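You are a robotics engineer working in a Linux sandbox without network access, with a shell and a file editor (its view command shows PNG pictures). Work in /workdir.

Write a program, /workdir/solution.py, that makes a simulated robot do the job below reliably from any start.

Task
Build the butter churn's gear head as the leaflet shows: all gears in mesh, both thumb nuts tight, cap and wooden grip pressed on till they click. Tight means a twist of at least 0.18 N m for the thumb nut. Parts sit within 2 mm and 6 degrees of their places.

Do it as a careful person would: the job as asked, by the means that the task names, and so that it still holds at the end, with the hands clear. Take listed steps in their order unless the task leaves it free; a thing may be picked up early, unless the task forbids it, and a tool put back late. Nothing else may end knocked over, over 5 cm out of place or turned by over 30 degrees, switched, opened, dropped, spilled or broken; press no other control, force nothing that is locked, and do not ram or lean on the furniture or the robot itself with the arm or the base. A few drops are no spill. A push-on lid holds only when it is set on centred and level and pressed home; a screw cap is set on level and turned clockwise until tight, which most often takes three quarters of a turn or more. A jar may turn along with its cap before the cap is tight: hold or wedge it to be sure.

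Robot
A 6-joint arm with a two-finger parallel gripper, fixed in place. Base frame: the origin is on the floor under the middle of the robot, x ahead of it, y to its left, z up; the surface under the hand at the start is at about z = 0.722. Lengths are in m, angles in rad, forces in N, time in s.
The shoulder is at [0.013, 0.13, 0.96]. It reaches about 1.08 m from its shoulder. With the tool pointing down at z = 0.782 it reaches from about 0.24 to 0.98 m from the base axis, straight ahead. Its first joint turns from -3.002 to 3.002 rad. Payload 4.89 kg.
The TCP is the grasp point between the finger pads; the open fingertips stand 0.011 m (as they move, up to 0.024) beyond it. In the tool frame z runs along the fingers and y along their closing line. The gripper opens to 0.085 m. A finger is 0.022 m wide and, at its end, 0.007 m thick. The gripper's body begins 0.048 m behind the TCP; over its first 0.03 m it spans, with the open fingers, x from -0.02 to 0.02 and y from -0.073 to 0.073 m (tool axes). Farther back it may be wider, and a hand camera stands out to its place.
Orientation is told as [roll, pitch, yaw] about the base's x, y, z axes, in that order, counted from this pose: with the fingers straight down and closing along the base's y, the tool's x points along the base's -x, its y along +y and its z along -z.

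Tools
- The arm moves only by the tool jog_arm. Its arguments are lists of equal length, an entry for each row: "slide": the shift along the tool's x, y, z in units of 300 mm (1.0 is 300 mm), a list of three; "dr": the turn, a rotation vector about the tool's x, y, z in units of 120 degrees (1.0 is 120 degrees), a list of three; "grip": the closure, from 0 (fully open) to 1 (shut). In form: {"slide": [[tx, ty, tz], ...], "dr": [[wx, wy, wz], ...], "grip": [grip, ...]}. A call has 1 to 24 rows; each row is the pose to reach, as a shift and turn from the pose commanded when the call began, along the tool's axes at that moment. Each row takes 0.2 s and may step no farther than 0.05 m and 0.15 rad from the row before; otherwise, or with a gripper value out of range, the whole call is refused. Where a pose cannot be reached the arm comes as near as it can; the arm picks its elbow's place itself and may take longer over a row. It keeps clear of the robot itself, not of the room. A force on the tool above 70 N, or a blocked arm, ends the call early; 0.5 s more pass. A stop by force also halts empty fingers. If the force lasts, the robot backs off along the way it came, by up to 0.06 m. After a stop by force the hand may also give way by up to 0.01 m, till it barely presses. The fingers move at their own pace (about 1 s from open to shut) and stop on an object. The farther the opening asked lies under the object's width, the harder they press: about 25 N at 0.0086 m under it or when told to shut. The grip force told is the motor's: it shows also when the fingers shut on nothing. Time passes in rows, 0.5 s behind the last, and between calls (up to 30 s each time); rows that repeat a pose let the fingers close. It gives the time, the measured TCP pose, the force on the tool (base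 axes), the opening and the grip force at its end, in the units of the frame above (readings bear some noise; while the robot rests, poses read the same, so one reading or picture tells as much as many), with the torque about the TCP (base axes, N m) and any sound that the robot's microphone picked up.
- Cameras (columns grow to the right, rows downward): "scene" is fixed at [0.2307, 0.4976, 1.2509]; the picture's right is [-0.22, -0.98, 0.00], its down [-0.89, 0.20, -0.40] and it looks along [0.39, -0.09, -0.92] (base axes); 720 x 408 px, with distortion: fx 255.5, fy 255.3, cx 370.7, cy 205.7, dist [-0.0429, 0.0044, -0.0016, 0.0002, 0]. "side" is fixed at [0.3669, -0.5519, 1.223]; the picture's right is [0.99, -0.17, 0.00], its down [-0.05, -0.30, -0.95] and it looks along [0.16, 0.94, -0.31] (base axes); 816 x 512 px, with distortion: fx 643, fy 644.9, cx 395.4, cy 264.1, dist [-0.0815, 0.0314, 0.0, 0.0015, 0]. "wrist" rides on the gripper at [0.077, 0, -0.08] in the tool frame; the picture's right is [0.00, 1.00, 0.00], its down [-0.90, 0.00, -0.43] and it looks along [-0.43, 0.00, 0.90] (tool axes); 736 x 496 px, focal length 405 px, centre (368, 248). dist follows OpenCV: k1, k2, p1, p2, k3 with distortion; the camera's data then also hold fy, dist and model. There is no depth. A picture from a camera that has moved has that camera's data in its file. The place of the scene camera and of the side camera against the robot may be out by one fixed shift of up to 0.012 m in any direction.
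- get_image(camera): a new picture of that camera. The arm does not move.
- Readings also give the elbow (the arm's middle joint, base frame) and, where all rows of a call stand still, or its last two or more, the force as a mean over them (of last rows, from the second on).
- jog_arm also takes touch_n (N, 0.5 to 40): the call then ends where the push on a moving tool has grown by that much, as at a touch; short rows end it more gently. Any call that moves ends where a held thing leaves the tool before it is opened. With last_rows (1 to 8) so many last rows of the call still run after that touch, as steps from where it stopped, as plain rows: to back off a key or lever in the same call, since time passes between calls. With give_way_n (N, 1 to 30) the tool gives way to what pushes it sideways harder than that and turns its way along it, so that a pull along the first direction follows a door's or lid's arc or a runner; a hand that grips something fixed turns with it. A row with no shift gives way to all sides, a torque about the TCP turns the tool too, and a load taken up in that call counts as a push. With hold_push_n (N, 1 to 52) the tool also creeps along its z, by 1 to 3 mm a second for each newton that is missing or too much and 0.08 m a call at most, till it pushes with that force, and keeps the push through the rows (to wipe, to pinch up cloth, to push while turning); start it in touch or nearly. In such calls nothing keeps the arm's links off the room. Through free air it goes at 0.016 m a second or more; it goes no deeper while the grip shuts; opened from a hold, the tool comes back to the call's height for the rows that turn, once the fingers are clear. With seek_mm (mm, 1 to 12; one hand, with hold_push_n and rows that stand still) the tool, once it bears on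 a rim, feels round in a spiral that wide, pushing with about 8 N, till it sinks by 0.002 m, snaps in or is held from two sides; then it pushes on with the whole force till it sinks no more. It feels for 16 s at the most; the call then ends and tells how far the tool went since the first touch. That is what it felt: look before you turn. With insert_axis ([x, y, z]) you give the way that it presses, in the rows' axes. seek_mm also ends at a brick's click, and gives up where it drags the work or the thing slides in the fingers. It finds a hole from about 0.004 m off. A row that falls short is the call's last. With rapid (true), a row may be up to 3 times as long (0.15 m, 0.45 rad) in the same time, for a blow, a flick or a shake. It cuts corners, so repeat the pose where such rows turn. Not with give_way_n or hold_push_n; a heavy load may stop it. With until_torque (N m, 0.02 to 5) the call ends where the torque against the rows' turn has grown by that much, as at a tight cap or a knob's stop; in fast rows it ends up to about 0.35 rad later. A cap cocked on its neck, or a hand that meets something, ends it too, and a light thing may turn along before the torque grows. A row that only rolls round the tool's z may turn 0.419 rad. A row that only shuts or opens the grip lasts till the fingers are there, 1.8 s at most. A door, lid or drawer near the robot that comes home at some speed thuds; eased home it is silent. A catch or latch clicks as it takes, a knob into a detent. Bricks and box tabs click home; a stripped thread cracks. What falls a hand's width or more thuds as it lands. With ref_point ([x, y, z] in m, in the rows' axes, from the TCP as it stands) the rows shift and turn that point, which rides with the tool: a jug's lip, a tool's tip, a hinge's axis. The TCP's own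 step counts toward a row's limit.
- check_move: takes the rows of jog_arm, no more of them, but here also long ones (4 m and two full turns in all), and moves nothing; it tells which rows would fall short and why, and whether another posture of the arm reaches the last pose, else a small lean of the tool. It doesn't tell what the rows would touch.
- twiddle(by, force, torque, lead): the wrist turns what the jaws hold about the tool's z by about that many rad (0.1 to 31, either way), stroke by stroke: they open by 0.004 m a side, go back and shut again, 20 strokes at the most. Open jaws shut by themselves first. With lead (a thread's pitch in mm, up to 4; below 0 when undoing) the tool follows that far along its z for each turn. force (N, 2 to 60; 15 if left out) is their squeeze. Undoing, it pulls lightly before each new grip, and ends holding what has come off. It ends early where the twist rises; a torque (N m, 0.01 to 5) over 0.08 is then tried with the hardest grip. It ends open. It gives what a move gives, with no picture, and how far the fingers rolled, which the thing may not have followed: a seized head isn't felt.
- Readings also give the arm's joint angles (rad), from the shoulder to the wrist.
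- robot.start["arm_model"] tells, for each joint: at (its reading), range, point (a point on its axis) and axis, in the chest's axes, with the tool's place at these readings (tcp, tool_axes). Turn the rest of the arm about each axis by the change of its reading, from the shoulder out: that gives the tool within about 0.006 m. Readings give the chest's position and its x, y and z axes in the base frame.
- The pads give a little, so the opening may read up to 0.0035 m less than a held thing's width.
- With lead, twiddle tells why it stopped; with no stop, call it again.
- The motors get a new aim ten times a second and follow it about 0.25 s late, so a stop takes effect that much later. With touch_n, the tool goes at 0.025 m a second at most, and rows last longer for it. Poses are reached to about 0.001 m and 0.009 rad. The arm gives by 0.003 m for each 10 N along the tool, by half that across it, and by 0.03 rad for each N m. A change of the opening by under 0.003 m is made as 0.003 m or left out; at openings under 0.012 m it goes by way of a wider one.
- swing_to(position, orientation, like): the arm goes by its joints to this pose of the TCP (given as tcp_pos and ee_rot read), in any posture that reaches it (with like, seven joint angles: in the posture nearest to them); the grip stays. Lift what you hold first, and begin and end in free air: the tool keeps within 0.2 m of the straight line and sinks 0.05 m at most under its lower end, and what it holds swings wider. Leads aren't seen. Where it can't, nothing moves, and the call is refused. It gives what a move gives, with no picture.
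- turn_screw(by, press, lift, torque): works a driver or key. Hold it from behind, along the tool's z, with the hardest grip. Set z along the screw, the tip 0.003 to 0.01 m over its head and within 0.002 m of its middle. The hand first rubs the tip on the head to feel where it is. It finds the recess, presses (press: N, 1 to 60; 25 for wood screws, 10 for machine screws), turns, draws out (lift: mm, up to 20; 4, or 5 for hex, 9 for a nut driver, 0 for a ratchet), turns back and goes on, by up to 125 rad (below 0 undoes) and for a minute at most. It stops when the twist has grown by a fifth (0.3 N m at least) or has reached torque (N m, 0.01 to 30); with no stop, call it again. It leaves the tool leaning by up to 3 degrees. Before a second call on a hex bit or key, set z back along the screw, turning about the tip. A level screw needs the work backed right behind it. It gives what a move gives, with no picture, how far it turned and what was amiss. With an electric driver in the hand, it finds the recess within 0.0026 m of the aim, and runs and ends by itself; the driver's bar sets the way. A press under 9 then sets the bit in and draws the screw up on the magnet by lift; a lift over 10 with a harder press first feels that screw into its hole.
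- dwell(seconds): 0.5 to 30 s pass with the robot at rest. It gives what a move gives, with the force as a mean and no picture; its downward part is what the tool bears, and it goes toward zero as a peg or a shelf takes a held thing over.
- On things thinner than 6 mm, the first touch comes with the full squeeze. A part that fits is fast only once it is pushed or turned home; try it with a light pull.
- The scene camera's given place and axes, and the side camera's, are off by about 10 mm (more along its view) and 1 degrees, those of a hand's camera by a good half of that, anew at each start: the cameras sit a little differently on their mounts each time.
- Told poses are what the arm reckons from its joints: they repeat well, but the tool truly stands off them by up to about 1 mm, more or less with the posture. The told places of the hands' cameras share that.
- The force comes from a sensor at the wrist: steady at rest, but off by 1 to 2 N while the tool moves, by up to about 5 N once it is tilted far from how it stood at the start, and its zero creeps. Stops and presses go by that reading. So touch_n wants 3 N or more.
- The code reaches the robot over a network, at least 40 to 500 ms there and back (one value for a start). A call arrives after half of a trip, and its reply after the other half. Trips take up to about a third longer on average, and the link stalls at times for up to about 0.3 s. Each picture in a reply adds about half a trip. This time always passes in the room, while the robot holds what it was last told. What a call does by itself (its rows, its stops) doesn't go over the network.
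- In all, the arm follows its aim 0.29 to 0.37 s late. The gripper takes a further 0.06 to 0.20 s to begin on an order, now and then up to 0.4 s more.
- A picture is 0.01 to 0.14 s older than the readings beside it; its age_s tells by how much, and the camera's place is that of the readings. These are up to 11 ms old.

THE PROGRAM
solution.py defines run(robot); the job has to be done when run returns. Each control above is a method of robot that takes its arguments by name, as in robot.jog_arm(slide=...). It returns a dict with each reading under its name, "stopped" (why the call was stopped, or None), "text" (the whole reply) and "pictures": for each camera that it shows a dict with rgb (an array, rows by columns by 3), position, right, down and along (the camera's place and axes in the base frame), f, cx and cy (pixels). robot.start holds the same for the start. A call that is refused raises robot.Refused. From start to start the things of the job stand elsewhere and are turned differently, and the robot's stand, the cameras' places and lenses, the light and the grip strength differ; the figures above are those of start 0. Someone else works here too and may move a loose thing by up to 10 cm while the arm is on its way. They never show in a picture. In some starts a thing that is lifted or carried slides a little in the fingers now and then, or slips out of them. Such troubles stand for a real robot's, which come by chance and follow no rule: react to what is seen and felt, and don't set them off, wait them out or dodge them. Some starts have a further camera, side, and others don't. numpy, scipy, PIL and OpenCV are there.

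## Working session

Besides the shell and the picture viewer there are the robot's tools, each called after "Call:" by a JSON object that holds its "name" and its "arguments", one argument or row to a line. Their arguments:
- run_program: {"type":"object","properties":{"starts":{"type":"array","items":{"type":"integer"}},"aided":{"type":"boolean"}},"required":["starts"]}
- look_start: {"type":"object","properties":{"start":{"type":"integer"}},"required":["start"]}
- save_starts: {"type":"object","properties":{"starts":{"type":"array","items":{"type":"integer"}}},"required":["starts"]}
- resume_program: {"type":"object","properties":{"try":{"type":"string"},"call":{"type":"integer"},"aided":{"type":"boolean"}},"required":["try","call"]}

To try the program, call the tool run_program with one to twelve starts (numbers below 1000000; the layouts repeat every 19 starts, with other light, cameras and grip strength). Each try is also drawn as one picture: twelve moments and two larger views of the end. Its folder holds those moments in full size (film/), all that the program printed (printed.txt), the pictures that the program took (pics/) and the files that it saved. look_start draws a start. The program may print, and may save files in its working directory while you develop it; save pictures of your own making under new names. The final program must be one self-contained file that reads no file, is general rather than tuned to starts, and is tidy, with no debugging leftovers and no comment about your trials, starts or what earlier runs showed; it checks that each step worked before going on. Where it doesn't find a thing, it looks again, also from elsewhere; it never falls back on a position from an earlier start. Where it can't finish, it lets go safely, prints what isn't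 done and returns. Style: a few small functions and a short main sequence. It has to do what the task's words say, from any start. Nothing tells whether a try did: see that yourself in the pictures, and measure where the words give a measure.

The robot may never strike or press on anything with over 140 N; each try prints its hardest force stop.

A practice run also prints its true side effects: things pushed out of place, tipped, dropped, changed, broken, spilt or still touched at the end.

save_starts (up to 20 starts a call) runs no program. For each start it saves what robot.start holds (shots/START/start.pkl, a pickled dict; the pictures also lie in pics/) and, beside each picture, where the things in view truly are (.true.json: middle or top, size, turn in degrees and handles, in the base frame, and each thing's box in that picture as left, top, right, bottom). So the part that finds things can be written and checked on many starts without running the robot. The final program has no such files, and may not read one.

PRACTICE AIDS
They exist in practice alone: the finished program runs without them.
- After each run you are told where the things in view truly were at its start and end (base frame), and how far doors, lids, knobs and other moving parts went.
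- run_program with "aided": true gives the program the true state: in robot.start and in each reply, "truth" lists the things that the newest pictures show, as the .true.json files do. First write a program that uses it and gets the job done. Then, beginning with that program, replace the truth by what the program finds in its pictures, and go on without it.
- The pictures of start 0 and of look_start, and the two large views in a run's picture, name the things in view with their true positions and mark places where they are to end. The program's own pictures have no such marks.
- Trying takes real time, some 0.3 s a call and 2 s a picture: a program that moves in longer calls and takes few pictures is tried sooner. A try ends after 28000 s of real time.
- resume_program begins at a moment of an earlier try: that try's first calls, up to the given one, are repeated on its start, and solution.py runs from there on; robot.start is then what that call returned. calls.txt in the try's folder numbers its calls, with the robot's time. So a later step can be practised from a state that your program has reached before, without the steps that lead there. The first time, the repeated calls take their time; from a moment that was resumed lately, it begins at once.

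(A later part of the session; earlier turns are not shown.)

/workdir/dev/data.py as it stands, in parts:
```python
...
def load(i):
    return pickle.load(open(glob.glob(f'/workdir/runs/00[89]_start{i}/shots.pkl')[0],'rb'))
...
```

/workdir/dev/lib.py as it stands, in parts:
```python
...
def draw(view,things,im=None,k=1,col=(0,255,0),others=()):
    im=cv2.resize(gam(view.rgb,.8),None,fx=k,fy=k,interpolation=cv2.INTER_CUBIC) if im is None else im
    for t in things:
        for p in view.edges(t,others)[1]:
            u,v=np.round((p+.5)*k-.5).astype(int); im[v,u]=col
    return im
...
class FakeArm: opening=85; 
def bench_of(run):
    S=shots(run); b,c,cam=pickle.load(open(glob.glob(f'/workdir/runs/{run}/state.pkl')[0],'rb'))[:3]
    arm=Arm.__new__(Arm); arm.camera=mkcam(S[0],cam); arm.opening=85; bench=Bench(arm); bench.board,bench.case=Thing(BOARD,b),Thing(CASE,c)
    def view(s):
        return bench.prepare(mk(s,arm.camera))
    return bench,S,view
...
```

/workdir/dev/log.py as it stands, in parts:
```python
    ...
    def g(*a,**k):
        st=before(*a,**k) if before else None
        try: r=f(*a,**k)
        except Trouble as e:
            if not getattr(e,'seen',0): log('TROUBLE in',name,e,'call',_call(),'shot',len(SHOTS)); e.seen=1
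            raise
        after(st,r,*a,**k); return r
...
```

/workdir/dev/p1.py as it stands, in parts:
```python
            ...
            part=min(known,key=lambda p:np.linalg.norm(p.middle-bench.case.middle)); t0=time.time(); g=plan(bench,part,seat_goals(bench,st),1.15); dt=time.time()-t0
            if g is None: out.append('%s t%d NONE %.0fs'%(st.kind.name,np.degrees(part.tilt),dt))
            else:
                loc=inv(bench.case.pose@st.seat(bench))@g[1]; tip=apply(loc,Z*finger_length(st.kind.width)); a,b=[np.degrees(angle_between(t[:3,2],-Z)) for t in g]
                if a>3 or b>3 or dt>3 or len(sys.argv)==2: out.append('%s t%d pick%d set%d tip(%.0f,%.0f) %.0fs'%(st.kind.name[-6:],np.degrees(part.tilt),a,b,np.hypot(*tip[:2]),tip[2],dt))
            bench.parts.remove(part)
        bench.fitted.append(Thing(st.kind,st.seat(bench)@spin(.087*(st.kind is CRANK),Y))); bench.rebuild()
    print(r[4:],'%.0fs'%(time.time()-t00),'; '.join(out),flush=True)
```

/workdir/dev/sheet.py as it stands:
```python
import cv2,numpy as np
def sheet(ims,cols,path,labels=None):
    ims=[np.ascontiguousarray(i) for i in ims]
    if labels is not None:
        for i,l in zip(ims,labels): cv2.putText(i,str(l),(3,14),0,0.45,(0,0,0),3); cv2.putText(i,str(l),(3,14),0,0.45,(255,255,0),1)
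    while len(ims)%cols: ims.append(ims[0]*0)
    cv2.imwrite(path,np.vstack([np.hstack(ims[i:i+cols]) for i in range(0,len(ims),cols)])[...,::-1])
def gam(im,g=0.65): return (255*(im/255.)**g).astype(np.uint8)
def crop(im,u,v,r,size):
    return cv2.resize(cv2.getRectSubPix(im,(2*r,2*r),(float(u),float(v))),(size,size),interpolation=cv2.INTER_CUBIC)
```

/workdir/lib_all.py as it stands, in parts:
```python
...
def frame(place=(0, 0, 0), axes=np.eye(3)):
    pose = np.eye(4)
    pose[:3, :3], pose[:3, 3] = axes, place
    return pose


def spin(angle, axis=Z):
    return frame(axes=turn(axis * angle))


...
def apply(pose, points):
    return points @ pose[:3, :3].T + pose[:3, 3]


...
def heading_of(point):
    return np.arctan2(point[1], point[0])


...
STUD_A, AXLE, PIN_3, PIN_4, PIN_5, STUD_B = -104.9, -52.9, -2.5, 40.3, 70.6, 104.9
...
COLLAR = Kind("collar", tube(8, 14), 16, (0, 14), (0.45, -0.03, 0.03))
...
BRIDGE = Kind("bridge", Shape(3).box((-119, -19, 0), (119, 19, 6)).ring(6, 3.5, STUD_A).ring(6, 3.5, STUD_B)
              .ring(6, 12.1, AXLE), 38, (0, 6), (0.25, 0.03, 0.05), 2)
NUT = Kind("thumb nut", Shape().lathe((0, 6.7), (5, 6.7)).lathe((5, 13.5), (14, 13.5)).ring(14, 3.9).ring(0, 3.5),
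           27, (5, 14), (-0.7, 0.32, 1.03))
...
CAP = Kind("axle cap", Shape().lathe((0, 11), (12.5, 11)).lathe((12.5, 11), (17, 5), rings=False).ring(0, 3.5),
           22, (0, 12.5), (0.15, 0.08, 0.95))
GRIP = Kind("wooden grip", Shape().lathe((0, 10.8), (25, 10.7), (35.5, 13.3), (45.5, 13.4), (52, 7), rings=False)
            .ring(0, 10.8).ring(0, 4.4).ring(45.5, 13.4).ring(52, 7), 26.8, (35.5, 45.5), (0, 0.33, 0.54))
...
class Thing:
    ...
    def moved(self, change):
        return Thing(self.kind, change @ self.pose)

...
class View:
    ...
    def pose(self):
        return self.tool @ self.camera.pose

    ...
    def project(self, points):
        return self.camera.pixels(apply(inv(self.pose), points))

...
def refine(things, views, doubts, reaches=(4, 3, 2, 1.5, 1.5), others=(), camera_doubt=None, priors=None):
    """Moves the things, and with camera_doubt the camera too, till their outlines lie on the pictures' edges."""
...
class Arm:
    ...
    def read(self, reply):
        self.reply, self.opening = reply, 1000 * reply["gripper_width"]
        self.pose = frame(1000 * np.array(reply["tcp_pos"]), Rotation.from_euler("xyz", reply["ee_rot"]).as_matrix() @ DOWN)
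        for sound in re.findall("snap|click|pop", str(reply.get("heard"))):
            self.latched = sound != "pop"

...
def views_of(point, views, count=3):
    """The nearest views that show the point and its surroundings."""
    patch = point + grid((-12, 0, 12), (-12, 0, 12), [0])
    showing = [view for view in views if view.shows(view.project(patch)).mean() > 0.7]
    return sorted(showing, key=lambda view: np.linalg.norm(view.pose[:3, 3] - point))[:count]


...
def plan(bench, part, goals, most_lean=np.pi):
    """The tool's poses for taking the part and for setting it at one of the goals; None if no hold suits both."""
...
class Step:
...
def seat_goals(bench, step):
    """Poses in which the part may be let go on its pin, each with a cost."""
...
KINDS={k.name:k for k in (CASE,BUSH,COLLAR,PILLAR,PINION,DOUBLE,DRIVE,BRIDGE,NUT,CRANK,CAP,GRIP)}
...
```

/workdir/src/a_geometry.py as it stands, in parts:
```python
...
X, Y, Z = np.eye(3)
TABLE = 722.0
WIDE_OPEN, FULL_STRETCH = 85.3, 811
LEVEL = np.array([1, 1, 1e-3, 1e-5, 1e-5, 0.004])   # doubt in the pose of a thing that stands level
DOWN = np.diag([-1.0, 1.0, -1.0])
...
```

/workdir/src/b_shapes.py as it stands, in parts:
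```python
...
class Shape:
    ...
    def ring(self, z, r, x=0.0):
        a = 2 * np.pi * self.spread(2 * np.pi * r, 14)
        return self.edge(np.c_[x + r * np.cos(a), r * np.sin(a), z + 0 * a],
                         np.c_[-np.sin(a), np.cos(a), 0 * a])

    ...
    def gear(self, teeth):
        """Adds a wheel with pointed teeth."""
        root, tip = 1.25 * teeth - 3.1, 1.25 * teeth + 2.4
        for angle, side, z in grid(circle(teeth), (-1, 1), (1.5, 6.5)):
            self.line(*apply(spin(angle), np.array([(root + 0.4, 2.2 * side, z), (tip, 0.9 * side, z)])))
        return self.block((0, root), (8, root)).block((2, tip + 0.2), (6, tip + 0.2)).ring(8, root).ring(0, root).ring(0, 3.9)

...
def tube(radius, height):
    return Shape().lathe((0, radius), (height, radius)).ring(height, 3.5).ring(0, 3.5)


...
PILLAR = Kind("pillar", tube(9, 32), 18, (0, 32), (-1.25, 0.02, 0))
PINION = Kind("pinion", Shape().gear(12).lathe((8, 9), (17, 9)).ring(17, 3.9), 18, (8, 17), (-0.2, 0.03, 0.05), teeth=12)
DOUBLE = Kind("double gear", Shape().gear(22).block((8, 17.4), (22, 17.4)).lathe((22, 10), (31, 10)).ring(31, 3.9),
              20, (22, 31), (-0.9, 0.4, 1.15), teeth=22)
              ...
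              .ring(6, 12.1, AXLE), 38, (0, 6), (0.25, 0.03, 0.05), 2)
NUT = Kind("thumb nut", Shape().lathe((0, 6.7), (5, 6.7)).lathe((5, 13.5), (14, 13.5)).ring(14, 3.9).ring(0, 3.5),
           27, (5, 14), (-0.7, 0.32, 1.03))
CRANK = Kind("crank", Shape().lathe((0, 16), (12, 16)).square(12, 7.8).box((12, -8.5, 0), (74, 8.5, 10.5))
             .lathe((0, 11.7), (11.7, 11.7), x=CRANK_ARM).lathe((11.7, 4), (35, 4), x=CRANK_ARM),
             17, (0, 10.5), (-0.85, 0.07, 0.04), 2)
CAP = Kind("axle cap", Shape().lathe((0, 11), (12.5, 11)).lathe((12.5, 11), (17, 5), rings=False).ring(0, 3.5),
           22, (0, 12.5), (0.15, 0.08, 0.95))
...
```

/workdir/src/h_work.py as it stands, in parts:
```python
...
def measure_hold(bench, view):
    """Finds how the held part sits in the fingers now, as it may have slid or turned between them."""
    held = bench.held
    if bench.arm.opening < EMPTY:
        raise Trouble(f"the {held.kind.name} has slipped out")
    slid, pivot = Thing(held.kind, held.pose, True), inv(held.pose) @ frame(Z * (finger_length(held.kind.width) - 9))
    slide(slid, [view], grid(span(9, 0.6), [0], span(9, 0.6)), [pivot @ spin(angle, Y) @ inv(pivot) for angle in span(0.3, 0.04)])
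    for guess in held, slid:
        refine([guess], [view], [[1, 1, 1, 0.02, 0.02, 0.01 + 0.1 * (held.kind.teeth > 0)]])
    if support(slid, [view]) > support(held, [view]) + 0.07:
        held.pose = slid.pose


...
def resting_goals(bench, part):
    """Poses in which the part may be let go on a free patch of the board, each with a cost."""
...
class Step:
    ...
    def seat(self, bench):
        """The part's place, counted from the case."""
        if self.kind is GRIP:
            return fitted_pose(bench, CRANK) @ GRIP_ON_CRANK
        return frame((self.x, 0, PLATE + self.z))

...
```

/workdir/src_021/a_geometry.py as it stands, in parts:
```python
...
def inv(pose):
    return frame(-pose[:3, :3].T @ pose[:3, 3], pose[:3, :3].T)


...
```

View /workdir/pics/t.png

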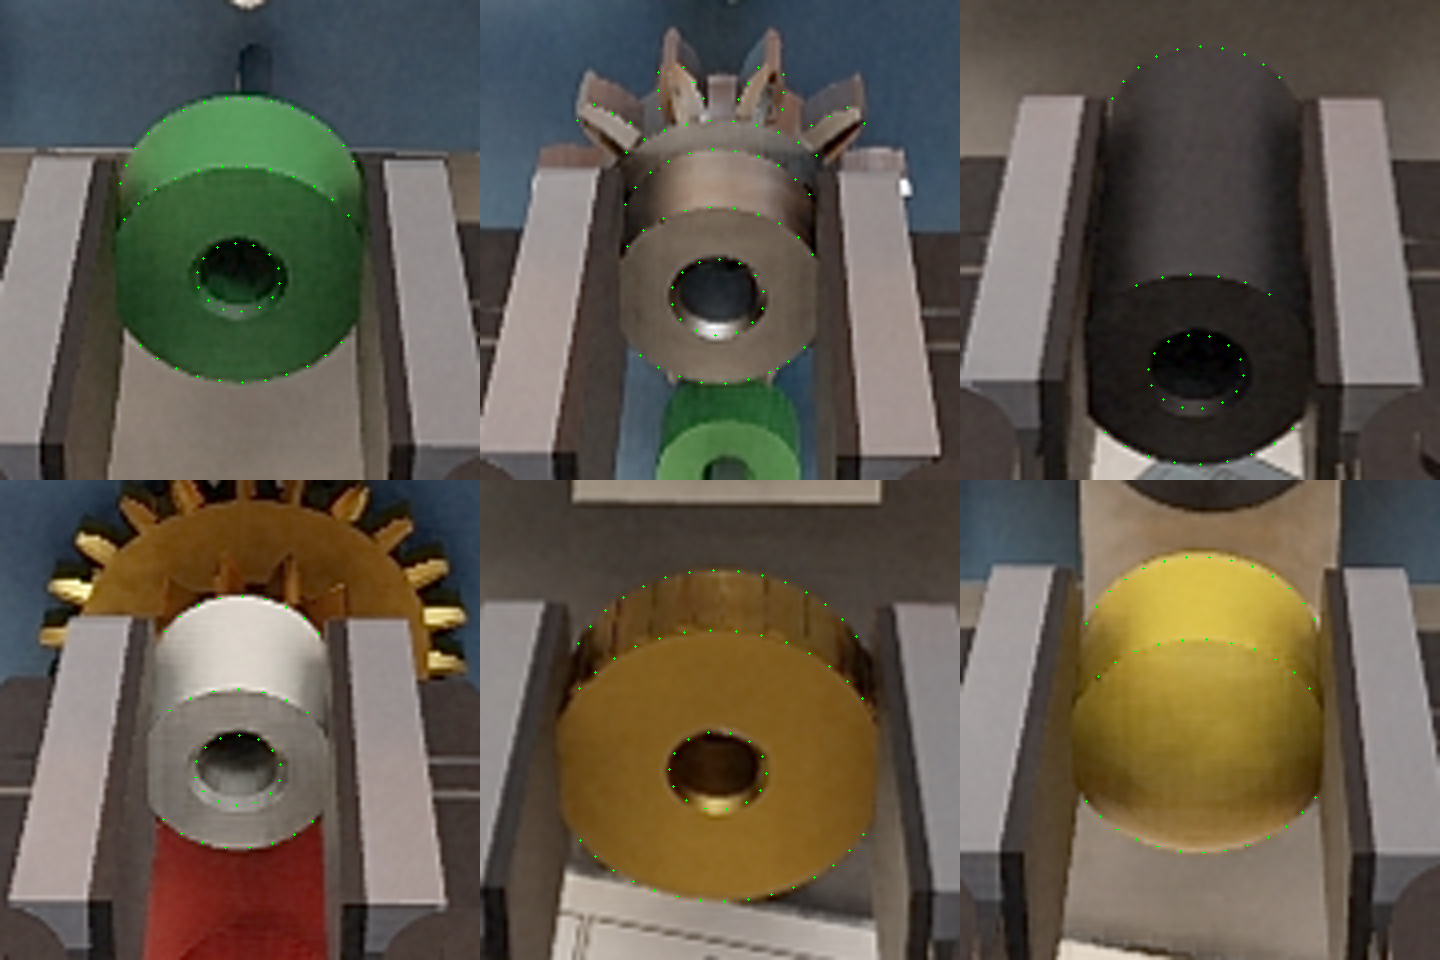

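```bash
cd /workdir && python - <<'EOF'
f='src/b_shapes.py'; s=open(f).read()
s=s.replace('.ring(height, 3.5).ring(0, 3.5)','.ring(height, BORE).ring(0, BORE)').replace('.ring(17, 3.9)','.ring(17, BORE)').replace('.ring(31, 3.9)','.ring(31, BORE)').replace('.ring(14, 3.9).ring(0, 3.5)','.ring(14, BORE).ring(0, BORE)').replace('.ring(0, root).ring(0, 3.9)','.ring(0, root).ring(0, BORE)').replace('rings=False).ring(0, 3.5)','rings=False).ring(0, BORE)')
open(f,'w').write(s)
f='src/a_geometry.py'; s=open(f).read()
s=s.replace('TABLE = 722.0\n','TABLE = 722.0\nBORE = 4.12                                         # the radius of a bore at its chamfer\n'); open(f,'w').write(s)
EOF
(./py dev/t4.py 021_start7 > /tmp/a.txt & ./py dev/t4.py 021_start8 > /tmp/b.txt; wait; cat /tmp/a.txt /tmp/b.txt); ./ev
```

```text
start7 26 e bush s 0.72->0.72 (xy0.0 z0.0 t0.4) (xy0.2 z-0.3 t0.5) (xy0.0 z-0.0 t0.4) (xy0.1 z-0.0 t0.7) (xy0.7 z0.6 t1.7)
start7 34 pinion s 0.62->0.62 (xy0.0 z0.0 t0.1) (xy1.1 z0.6 t2.8) (xy0.2 z0.0 t0.6) (xy1.0 z0.6 t2.8) (xy0.8 z0.8 t0.9)
start7 40 pinion s 0.68->0.68 (xy0.0 z0.0 t0.0) (xy0.4 z-0.4 t0.2) (xy0.0 z-0.2 t0.5) (xy0.7 z-0.9 t0.3) (xy0.4 z-0.4 t0.1)
start7 48 e gear s 0.69->0.69 (xy0.1 z-0.0 t0.2) (xy0.1 z-0.3 t0.2) (xy0.3 z-0.4 t0.2) (xy0.0 z0.7 t1.0) (xy0.2 z-0.3 t0.2)
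start7 54 e gear s 0.63->0.64 (xy0.1 z-0.0 t0.2) (xy0.1 z-0.1 t0.1) (xy0.3 z-0.5 t0.2) (xy0.4 z-0.7 t0.2) (xy0.4 z-0.7 t0.2)
start7 62 pillar s 0.54->0.56 (xy0.1 z-0.0 t0.2) (xy0.6 z-0.5 t0.1) (xy0.5 z-1.1 t1.7) (xy1.7 z-2.1 t1.6) (xy0.4 z-0.6 t0.6)
start7 68 pillar s 0.54->0.55 (xy0.1 z-0.0 t0.3) (xy0.2 z0.2 t0.3) (xy0.0 z-0.1 t0.3) (xy1.4 z-1.8 t1.4) (xy0.1 z0.1 t0.2)
start7 76 collar s 0.49->0.50 (xy0.1 z0.1 t0.1) (xy0.1 z-0.1 t0.2) (xy0.6 z-0.9 t0.5) (xy0.3 z0.5 t0.2) (xy0.3 z0.3 t1.0)
start7 82 collar s 0.57->0.59 (xy0.1 z0.1 t0.2) (xy0.1 z-0.3 t1.9) (xy0.9 z-1.0 t0.7) (xy0.2 z-0.4 t1.5) (xy0.2 z0.1 t0.7)
start7 90 bridge s 0.69->0.69 (xy0.0 z-0.0 t0.1) (xy0.5 z-0.2 t0.1) (xy0.0 z-0.0 t0.1) (xy1.2 z0.4 t0.7) (xy0.1 z-0.0 t0.2)
start7 96 mb nut s 0.78->0.80 (xy0.1 z0.1 t0.3) (xy0.8 z0.8 t1.3) (xy0.7 z0.7 t1.0) (xy0.1 z-0.1 t0.3) (xy0.5 z-0.6 t0.2)
start7 106 mb nut s 0.75->0.76 (xy0.1 z0.0 t0.4) (xy0.7 z0.5 t1.2) (xy1.0 z0.8 t2.1) (xy0.8 z0.7 t1.2) (xy0.2 z0.0 t0.6)
start7 116 crank s 0.70->0.70 (xy0.1 z0.1 t0.2) (xy0.2 z0.0 t0.2) (xy0.2 z-0.0 t0.2) (xy0.1 z0.0 t0.2) (xy0.1 z0.1 t0.2)
start7 124 le cap s 0.62->0.62 (xy0.1 z0.1 t0.1) (xy0.8 z1.0 t1.3) (xy0.4 z0.0 t2.8) (xy0.4 z0.3 t1.6) (xy0.9 z1.2 t1.2)
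start7 170 n grip s 0.70->0.85 (xy0.5 z-0.3 t0.1) (xy1.3 z-0.7 t1.0) (xy0.4 z-1.6 t0.1) (xy1.0 z-0.6 t0.6) (xy0.4 z-1.2 t0.9)
start8 34 e bush s 0.76->0.74 (xy0.2 z0.2 t0.2) (xy0.3 z0.2 t0.7) (xy1.0 z1.0 t2.1) (xy0.2 z-0.0 t0.7) (xy0.6 z0.4 t1.8)
start8 40 pinion s 0.56->0.57 (xy0.1 z-0.1 t0.1) (xy0.1 z-0.1 t0.4) (xy0.1 z-0.1 t0.6) (xy0.3 z-0.5 t0.3) (xy0.9 z-2.5 t2.9)
start8 48 pinion s 0.61->0.60 (xy0.0 z-0.1 t0.1) (xy0.1 z-0.2 t0.2) (xy0.1 z-0.5 t0.7) (xy0.3 z0.2 t0.5) (xy0.4 z-0.7 t0.1)
start8 54 e gear s 0.66->0.66 (xy0.1 z0.1 t0.2) (xy0.1 z-0.4 t0.3) (xy0.3 z-0.7 t0.2) (xy0.0 z1.0 t1.4) (xy0.3 z-0.7 t0.2)
start8 62 e gear s 0.58->0.60 (xy0.1 z-0.0 t0.2) (xy0.2 z-0.2 t0.2) (xy0.3 z-0.8 t0.4) (xy0.6 z-1.5 t0.5) (xy0.5 z-1.3 t0.5)
start8 68 pillar s 0.57->0.58 (xy0.1 z-0.1 t0.1) (xy0.7 z-0.7 t0.2) (xy1.3 z-2.1 t1.7) (xy0.5 z-1.1 t1.3) (xy0.2 z-0.3 t0.4)
start8 76 pillar s 0.45->0.45 (xy0.1 z-0.0 t0.0) (xy1.6 z-1.7 t0.2) (xy0.6 z-0.6 t0.1) (xy0.4 z-0.2 t0.4) (xy0.4 z-0.4 t0.1)
start8 82 collar s 0.68->0.69 (xy0.1 z0.2 t0.2) (xy0.8 z1.1 t0.3) (xy0.8 z1.0 t0.6) (xy0.4 z0.5 t0.4) (xy0.4 z0.4 t1.1)
start8 90 collar s 0.60->0.60 (xy0.1 z0.0 t0.3) (xy0.0 z-0.4 t1.7) (xy0.2 z-0.4 t0.8) (xy0.2 z0.1 t1.2) (xy0.4 z0.5 t0.6)
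start8 96 bridge s 0.63->0.66 (xy0.0 z-0.0 t0.2) (xy2.1 z-0.1 t0.2) (xy2.1 z-0.1 t0.1) (xy0.0 z-0.0 t0.1) (xy0.0 z0.2 t0.4)
start8 104 mb nut s 0.78->0.77 (xy0.0 z0.0 t0.1) (xy0.0 z0.1 t0.3) (xy0.7 z0.8 t0.8) (xy0.2 z0.2 t0.3) (xy0.5 z-0.6 t0.2)
start8 114 mb nut s 0.74->0.74 (xy0.0 z0.0 t0.2) (xy0.3 z-0.3 t0.5) (xy0.0 z-0.0 t0.3) (xy0.4 z0.4 t0.7) (xy0.6 z-0.7 t1.1)
start8 124 crank s 0.69->0.70 (xy0.1 z0.2 t0.2) (xy0.2 z0.0 t0.3) (xy0.2 z0.1 t0.3) (xy0.1 z0.2 t0.2) (xy0.1 z0.3 t0.2)
start8 134 le cap s 0.59->0.59 (xy0.1 z0.2 t0.0) (xy0.4 z-0.2 t3.7) (xy0.5 z-1.3 t2.7) (xy0.1 z-0.5 t2.0) (xy0.6 z0.3 t3.6)
start8 142 n grip s 0.77->0.88 (xy0.4 z-0.0 t0.2) (xy1.5 z-1.2 t1.0) (xy0.3 z0.3 t0.2) (xy1.5 z0.1 t1.2) (xy1.9 z-2.0 t1.2)
start19 40s 15   
start20 32s 15 thumb nut e1.0 t39/45 s0.84 FALSE [('pinion', (0.32))]
start21 23s 15 pinion e2.0 t27/19 s0.42  
start22 27s 15 wooden grip e1.3 t110/105 s0.60  
start24 42s 15 collar e0.9 t85/90 s0.63; thumb nut e1.3 t9/14 s0.76  
start25 41s 15   
start26 46s 15 wooden grip e1.4 t72/72 s0.49  
start27 35s 15 pillar e3.8 t0/0 s0.62 FALSE [('collar', (0.51))]
start38 37s 15   
start23 28s 15   
start28 19s 15 collar e3.0 t1/0 s0.71; drive gear e2.2 t16/11 s0.38  
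start31 42s 15 pillar e8.0 t71/90 s0.61  
start32 40s 15   
start33 47s 15   
start34 40s 15 pillar e1.4 t81/90 s0.77  
start35 42s 15   
start36 24s 15  FALSE [('collar', (0.47))]
start37 34s 15 pinion e2.6 t0/0 s0.46; thumb nut e2.8 t89/90 s0.57; wooden grip e3.4 t88/86 s0.51 FALSE [('collar', (0.55))]
start50 28s 15   
start29 38s 14 MISS pillar t90 []  
start30 21s 15 collar e3.0 t88/90 s0.63  
```

```bash
cd /workdir && python - <<'EOF'
def sub(f,a,b):
    s=open(f).read(); assert s.count(a)==1,(f,a,s.count(a)); open(f,'w').write(s.replace(a,b))
sub('src/h_work.py','''    for guess in held, slid:
        refine([guess], [view], [[1, 1, 1, 0.02, 0.02, 0.01 + 0.1 * (held.kind.teeth > 0)]])
''','''    doubt = np.array([1, 1, 1, 0.02, 0.02, 0.01 + 0.1 * (held.kind.teeth > 0)])
    refine([held], [view], [doubt])
    refine([slid], [view], [3 * doubt], (3, 2, 2, 1.5, 1.5, 1.5))
''')
s=open('dev/p1.py').read()
s=s.replace("bench.fitted.append(Thing(st.kind,st.seat(bench)@spin(.087*(st.kind is CRANK),Y)))","bench.fitted[st]=Thing(st.kind,st.seat(bench)@spin(.087*(st.kind is CRANK),Y))").replace("if g is None: out.append('%s t%d NONE %.0fs'%(st.kind.name,np.degrees(part.tilt),dt))","if g is None: g=plan(bench,part,resting_goals(bench,part)); out.append('%s t%d NONE %.0fs regrasp %s %.0fs'%(st.kind.name,np.degrees(part.tilt),dt,g and round(np.degrees(part.moved(g[1]@inv(g[0])).tilt)),time.time()-t0))").replace("if a>3 or b>3 or dt>3","if a>10 or b>10 or dt>5")
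open('dev/p1.py','w').write(s)
EOF
(./py dev/t4.py 021_start8 | cut -c1-140| head -15; ./py dev/p1.py 19 20 21 22 24 25 26 27 38 ) > /tmp/a.txt 2>&1 & (./py dev/p1.py 31 32 33 34 35 36 37 29 30 23 28 > /tmp/b.txt 2>&1); wait; cat /tmp/a.txt /tmp/b.txt
```

```text
start8 34 e bush s 0.76->0.74 (xy0.2 z0.2 t0.2) (xy0.5 z0.6 t0.7) (xy0.7 z0.8 t0.9) (xy0.5 z0.5 t0.6) (xy0.6 z0.7 t0.8)
start8 40 pinion s 0.56->0.57 (xy0.1 z-0.1 t0.1) (xy0.2 z-0.2 t0.2) (xy0.1 z-0.2 t0.2) (xy0.2 z-0.3 t0.2) (xy0.9 z-2.5 t2.9)
start8 48 pinion s 0.61->0.60 (xy0.0 z-0.1 t0.1) (xy0.3 z-0.3 t0.4) (xy0.2 z-0.4 t0.3) (xy0.1 z-0.2 t0.3) (xy0.4 z-0.5 t0.5)
start8 54 e gear s 0.66->0.66 (xy0.1 z0.1 t0.2) (xy0.1 z0.0 t0.2) (xy0.1 z-0.0 t0.2) (xy0.0 z1.0 t1.4) (xy0.1 z-0.0 t0.2)
start8 62 e gear s 0.58->0.60 (xy0.1 z-0.0 t0.2) (xy0.1 z-0.0 t0.2) (xy0.1 z0.1 t0.3) (xy0.1 z-0.0 t0.2) (xy0.1 z-0.0 t0.2)
start8 68 pillar s 0.57->0.58 (xy0.1 z-0.1 t0.1) (xy0.3 z-0.3 t0.3) (xy0.4 z-0.5 t0.3) (xy0.2 z-0.3 t0.3) (xy0.2 z-0.2 t0.3)
start8 76 pillar s 0.45->0.45 (xy0.1 z-0.0 t0.0) (xy0.4 z-0.4 t0.3) (xy0.3 z-0.2 t0.3) (xy0.2 z-0.1 t0.1) (xy0.3 z-0.2 t0.3)
start8 82 collar s 0.68->0.69 (xy0.1 z0.2 t0.2) (xy0.4 z0.6 t0.5) (xy0.4 z0.6 t0.5) (xy0.4 z0.5 t0.5) (xy0.3 z0.4 t0.7)
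start8 90 collar s 0.60->0.60 (xy0.1 z0.0 t0.3) (xy0.1 z-0.0 t0.9) (xy0.1 z-0.0 t0.7) (xy0.2 z0.1 t0.8) (xy0.2 z0.2 t0.6)
start8 96 bridge s 0.63->0.66 (xy0.0 z-0.0 t0.2) (xy2.1 z-0.0 t0.2) (xy2.1 z-0.0 t0.2) (xy0.0 z0.0 t0.2) (xy0.0 z0.1 t0.2)
start8 104 mb nut s 0.78->0.77 (xy0.0 z0.0 t0.1) (xy0.0 z0.0 t0.3) (xy0.2 z0.2 t0.4) (xy0.1 z0.1 t0.3) (xy0.5 z-0.6 t0.2)
start8 114 mb nut s 0.74->0.74 (xy0.0 z0.0 t0.2) (xy0.1 z-0.1 t0.6) (xy0.1 z0.1 t0.6) (xy0.2 z0.2 t0.6) (xy0.2 z-0.2 t0.7)
start8 124 crank s 0.69->0.70 (xy0.1 z0.2 t0.2) (xy0.1 z0.2 t0.2) (xy0.1 z0.2 t0.2) (xy0.1 z0.2 t0.2) (xy0.1 z0.2 t0.2)
start8 134 le cap s 0.59->0.59 (xy0.1 z0.2 t0.0) (xy0.2 z-0.9 t2.7) (xy0.4 z-1.1 t2.5) (xy0.4 z0.4 t1.7) (xy0.6 z0.6 t2.1)
start8 142 n grip s 0.77->0.88 (xy0.4 z-0.0 t0.2) (xy0.6 z-0.3 t0.5) (xy0.5 z-0.1 t0.4) (xy0.6 z-0.1 t0.4) (xy0.6 z-0.4 t0.5)
start19 12s e bush t0 pick0 set1 tip(0,8) 8s; le cap t33 pick27 set4 tip(0,3) 1s; n grip t86 pick40 set39 tip(4,38) 0s
start20 16s e bush t0 pick0 set1 tip(0,8) 8s; mb nut t39 pick34 set4 tip(0,12) 3s; mb nut t0 pick11 set12 tip(1,11) 1s; n grip t86 pick40 set40 tip(3,39) 1s
start21 16s e bush t0 pick0 set0 tip(0,7) 9s; pinion t27 pick27 set0 tip(0,9) 0s; n grip t70 pick47 set24 tip(2,36) 0s
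start22 19s e bush t0 pick0 set0 tip(0,8) 8s; pinion t22 pick22 set0 tip(0,9) 0s; pinion t29 pick29 set0 tip(0,9) 0s; wooden grip t110 NONE 2s regrasp 90 3s
start24 23s e bush t0 pick0 set0 tip(0,8) 7s; collar t93 pick34 set51 tip(2,14) 12s; n grip t86 pick40 set41 tip(4,38) 1s
start25 12s e bush t22 pick5 set17 tip(5,9) 7s; n grip t86 pick29 set52 tip(7,37) 1s
start26 17s e bush t0 pick0 set1 tip(0,9) 9s; pinion t68 NONE 1s regrasp None 3s; n grip t55 pick44 set17 tip(1,36) 1s
start27 18s e bush t0 pick0 set0 tip(0,8) 9s; n grip t85 pick39 set41 tip(4,38) 1s
start38 15s e bush t0 pick0 set1 tip(0,8) 9s; le cap t33 pick27 set4 tip(0,3) 3s; n grip t86 pick40 set39 tip(4,38) 1s
start31 37s e bush t0 pick0 set1 tip(0,9) 8s; pillar t97 pick51 set45 tip(1,12) 5s; collar t0 pick17 set18 tip(2,4) 13s; bridge t0 pick11 set12 tip(2,-6) 0s; mb nut t0 pick22 set24 tip(2,12) 7s; n grip t85 pick39 set42 tip(4,38) 0s
start32 12s e bush t0 pick0 set0 tip(0,8) 7s; mb nut t42 pick30 set11 tip(1,11) 0s; n grip t85 pick51 set30 tip(3,37) 1s
start33 20s e bush t0 pick0 set0 tip(0,9) 10s; pinion t0 pick11 set11 tip(0,11) 0s; bridge t0 pick17 set17 tip(3,-6) 0s; mb nut t0 pick17 set17 tip(1,11) 4s; n grip t87 pick58 set26 tip(1,34) 1s
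start34 20s e bush t0 pick0 set0 tip(0,9) 9s; pinion t20 pick20 set0 tip(0,10) 0s; pillar t72 pick55 set17 tip(6,14) 4s; n grip t72 pick49 set20 tip(3,34) 0s
start35 25s e bush t0 pick0 set0 tip(0,9) 12s; pinion t0 pick11 set11 tip(0,11) 0s; pillar t0 pick11 set11 tip(2,7) 0s; le cap t0 pick0 set0 tip(6,2) 7s; n grip t85 pick22 set58 tip(8,37) 2s
start36 24s e bush t0 pick0 set0 tip(0,9) 11s; pinion t14 pick14 set0 tip(0,9) 0s; collar t0 pick11 set11 tip(1,4) 7s; mb nut t0 pick11 set11 tip(1,11) 1s; n grip t86 pick40 set40 tip(4,37) 0s
start37 20s e bush t0 pick0 set0 tip(0,8) 10s; mb nut t89 pick43 set45 tip(1,11) 1s; n grip t85 pick45 set36 tip(3,38) 0s
start23 23s e bush t0 pick0 set0 tip(0,7) 11s; pillar t0 pick11 set11 tip(2,7) 0s; collar t0 pick11 set11 tip(1,4) 5s; n grip t86 pick40 set41 tip(4,38) 1s
start28 14s e bush t0 pick0 set0 tip(0,9) 9s; e gear t14 pick14 set0 tip(0,24) 0s; e gear t16 pick16 set0 tip(0,46) 0s; n grip t85 pick45 set36 tip(3,38) 0s
start29 15s e bush t0 pick0 set0 tip(0,8) 9s; pinion t25 pick25 set0 tip(0,9) 0s; n grip t86 pick57 set25 tip(1,33) 1s
start30 51s e bush t0 pick0 set0 tip(0,9) 11s; collar t78 NONE 7s regrasp None 37s; n grip t86 pick41 set40 tip(4,38) 1s
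```

```bash
cd /workdir && cat > dev/t6.py <<'EOF'
import lib
from lib import *
import time
d='/workdir/runs/019_start30'; bench,S,view=bench_of('019_start30'); bench.parts=[Thing(KINDS[n],p) for n,p in pickle.load(open(d+'/parts.pkl','rb'))]
c=[p for p in bench.parts if p.kind is COLLAR and p.tilt>1][0]; print(c.pose.round(2),c.middle,apply(inv(bench.board.pose),c.middle),apply(c.pose,COLLAR.shape.skin)[:,2].min())
print([(t['centre'],t['tilt']) for s in S for t in s['truth'] if t['name']=='collar' and t['tilt']>30][:1])
V=views_of(c.middle,[view(s) for s in S if s['tag']=='survey'])
sheet([crop(draw(v,[c]),*v.project(c.middle),90,450) for v in V],3,'/workdir/pics/t.png')
t=[t for s in S for t in s['truth'] if t['name']=='collar' and t['tilt']>30][0]
c.pose=frame(1000*np.array(t['centre']))@spin(heading_of(c.pose[:3,2]))@spin(np.pi/2,Y)@frame(-COLLAR.middle)
bench.parts=[p for p in bench.parts if p.kind in (COLLAR,BRIDGE,NUT,CRANK,CAP,GRIP)]
print(plan(bench,c,seat_goals(bench,Step(COLLAR, PIN_4, 17)),1.15)); print(plan(bench,c,resting_goals(bench,c)))
EOF
./py dev/t6.py
```

```text
[[  0.16   0.59   0.79 697.29]
 [ -0.12   0.81  -0.58  20.21]
 [ -0.98   0.     0.2  726.4 ]
 [  0.     0.     0.     1.  ]] [702.81  16.15 727.83] [ 353.13 -277.58    5.83] 718.5674259170279
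[([0.702, 0.015, 0.73], 90)]
None
(array([[ -0.81,   0.57,   0.1 , 699.7 ],
       [  0.58,   0.78,   0.25,   9.01],
       [  0.07,   0.26,  -0.96, 753.1 ],
       [  0.  ,   0.  ,   0.  ,   1.  ]]), array([[ -0.5 ,  -0.87,  -0.04, 329.14],
       [ -0.86,   0.5 ,  -0.06, 525.11],
       [  0.07,   0.  ,  -1.  , 762.91],
       [  0.  ,   0.  ,   0.  ,   1.  ]]))
```

View /workdir/pics/t.png

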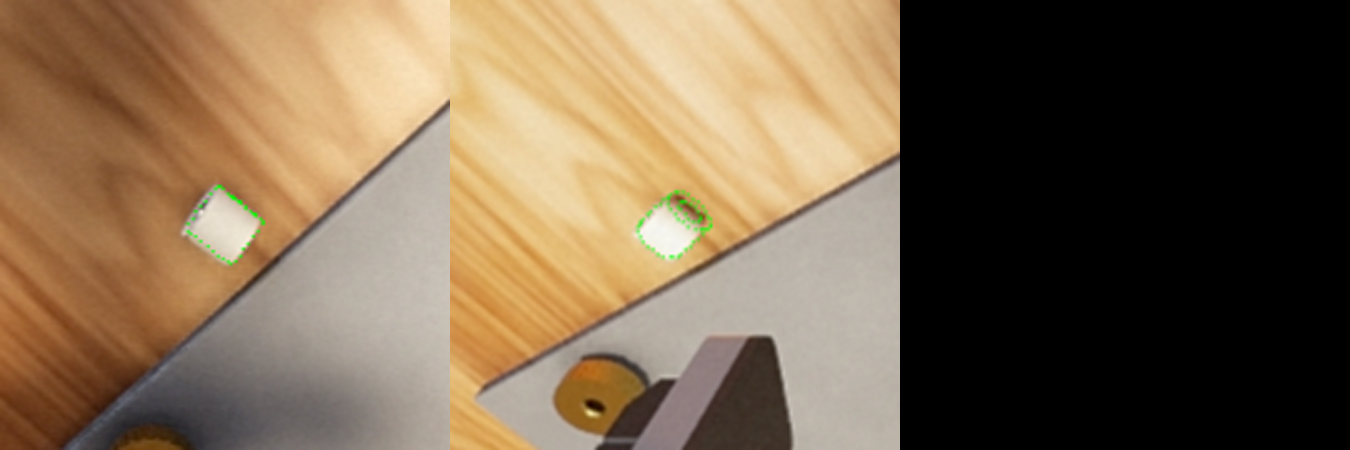

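```bash
cd /workdir && ./build dev/hooks.py dev/log.py && python -c "import ast;ast.parse(open('solution.py').read())"
```

```text
(no output)
```

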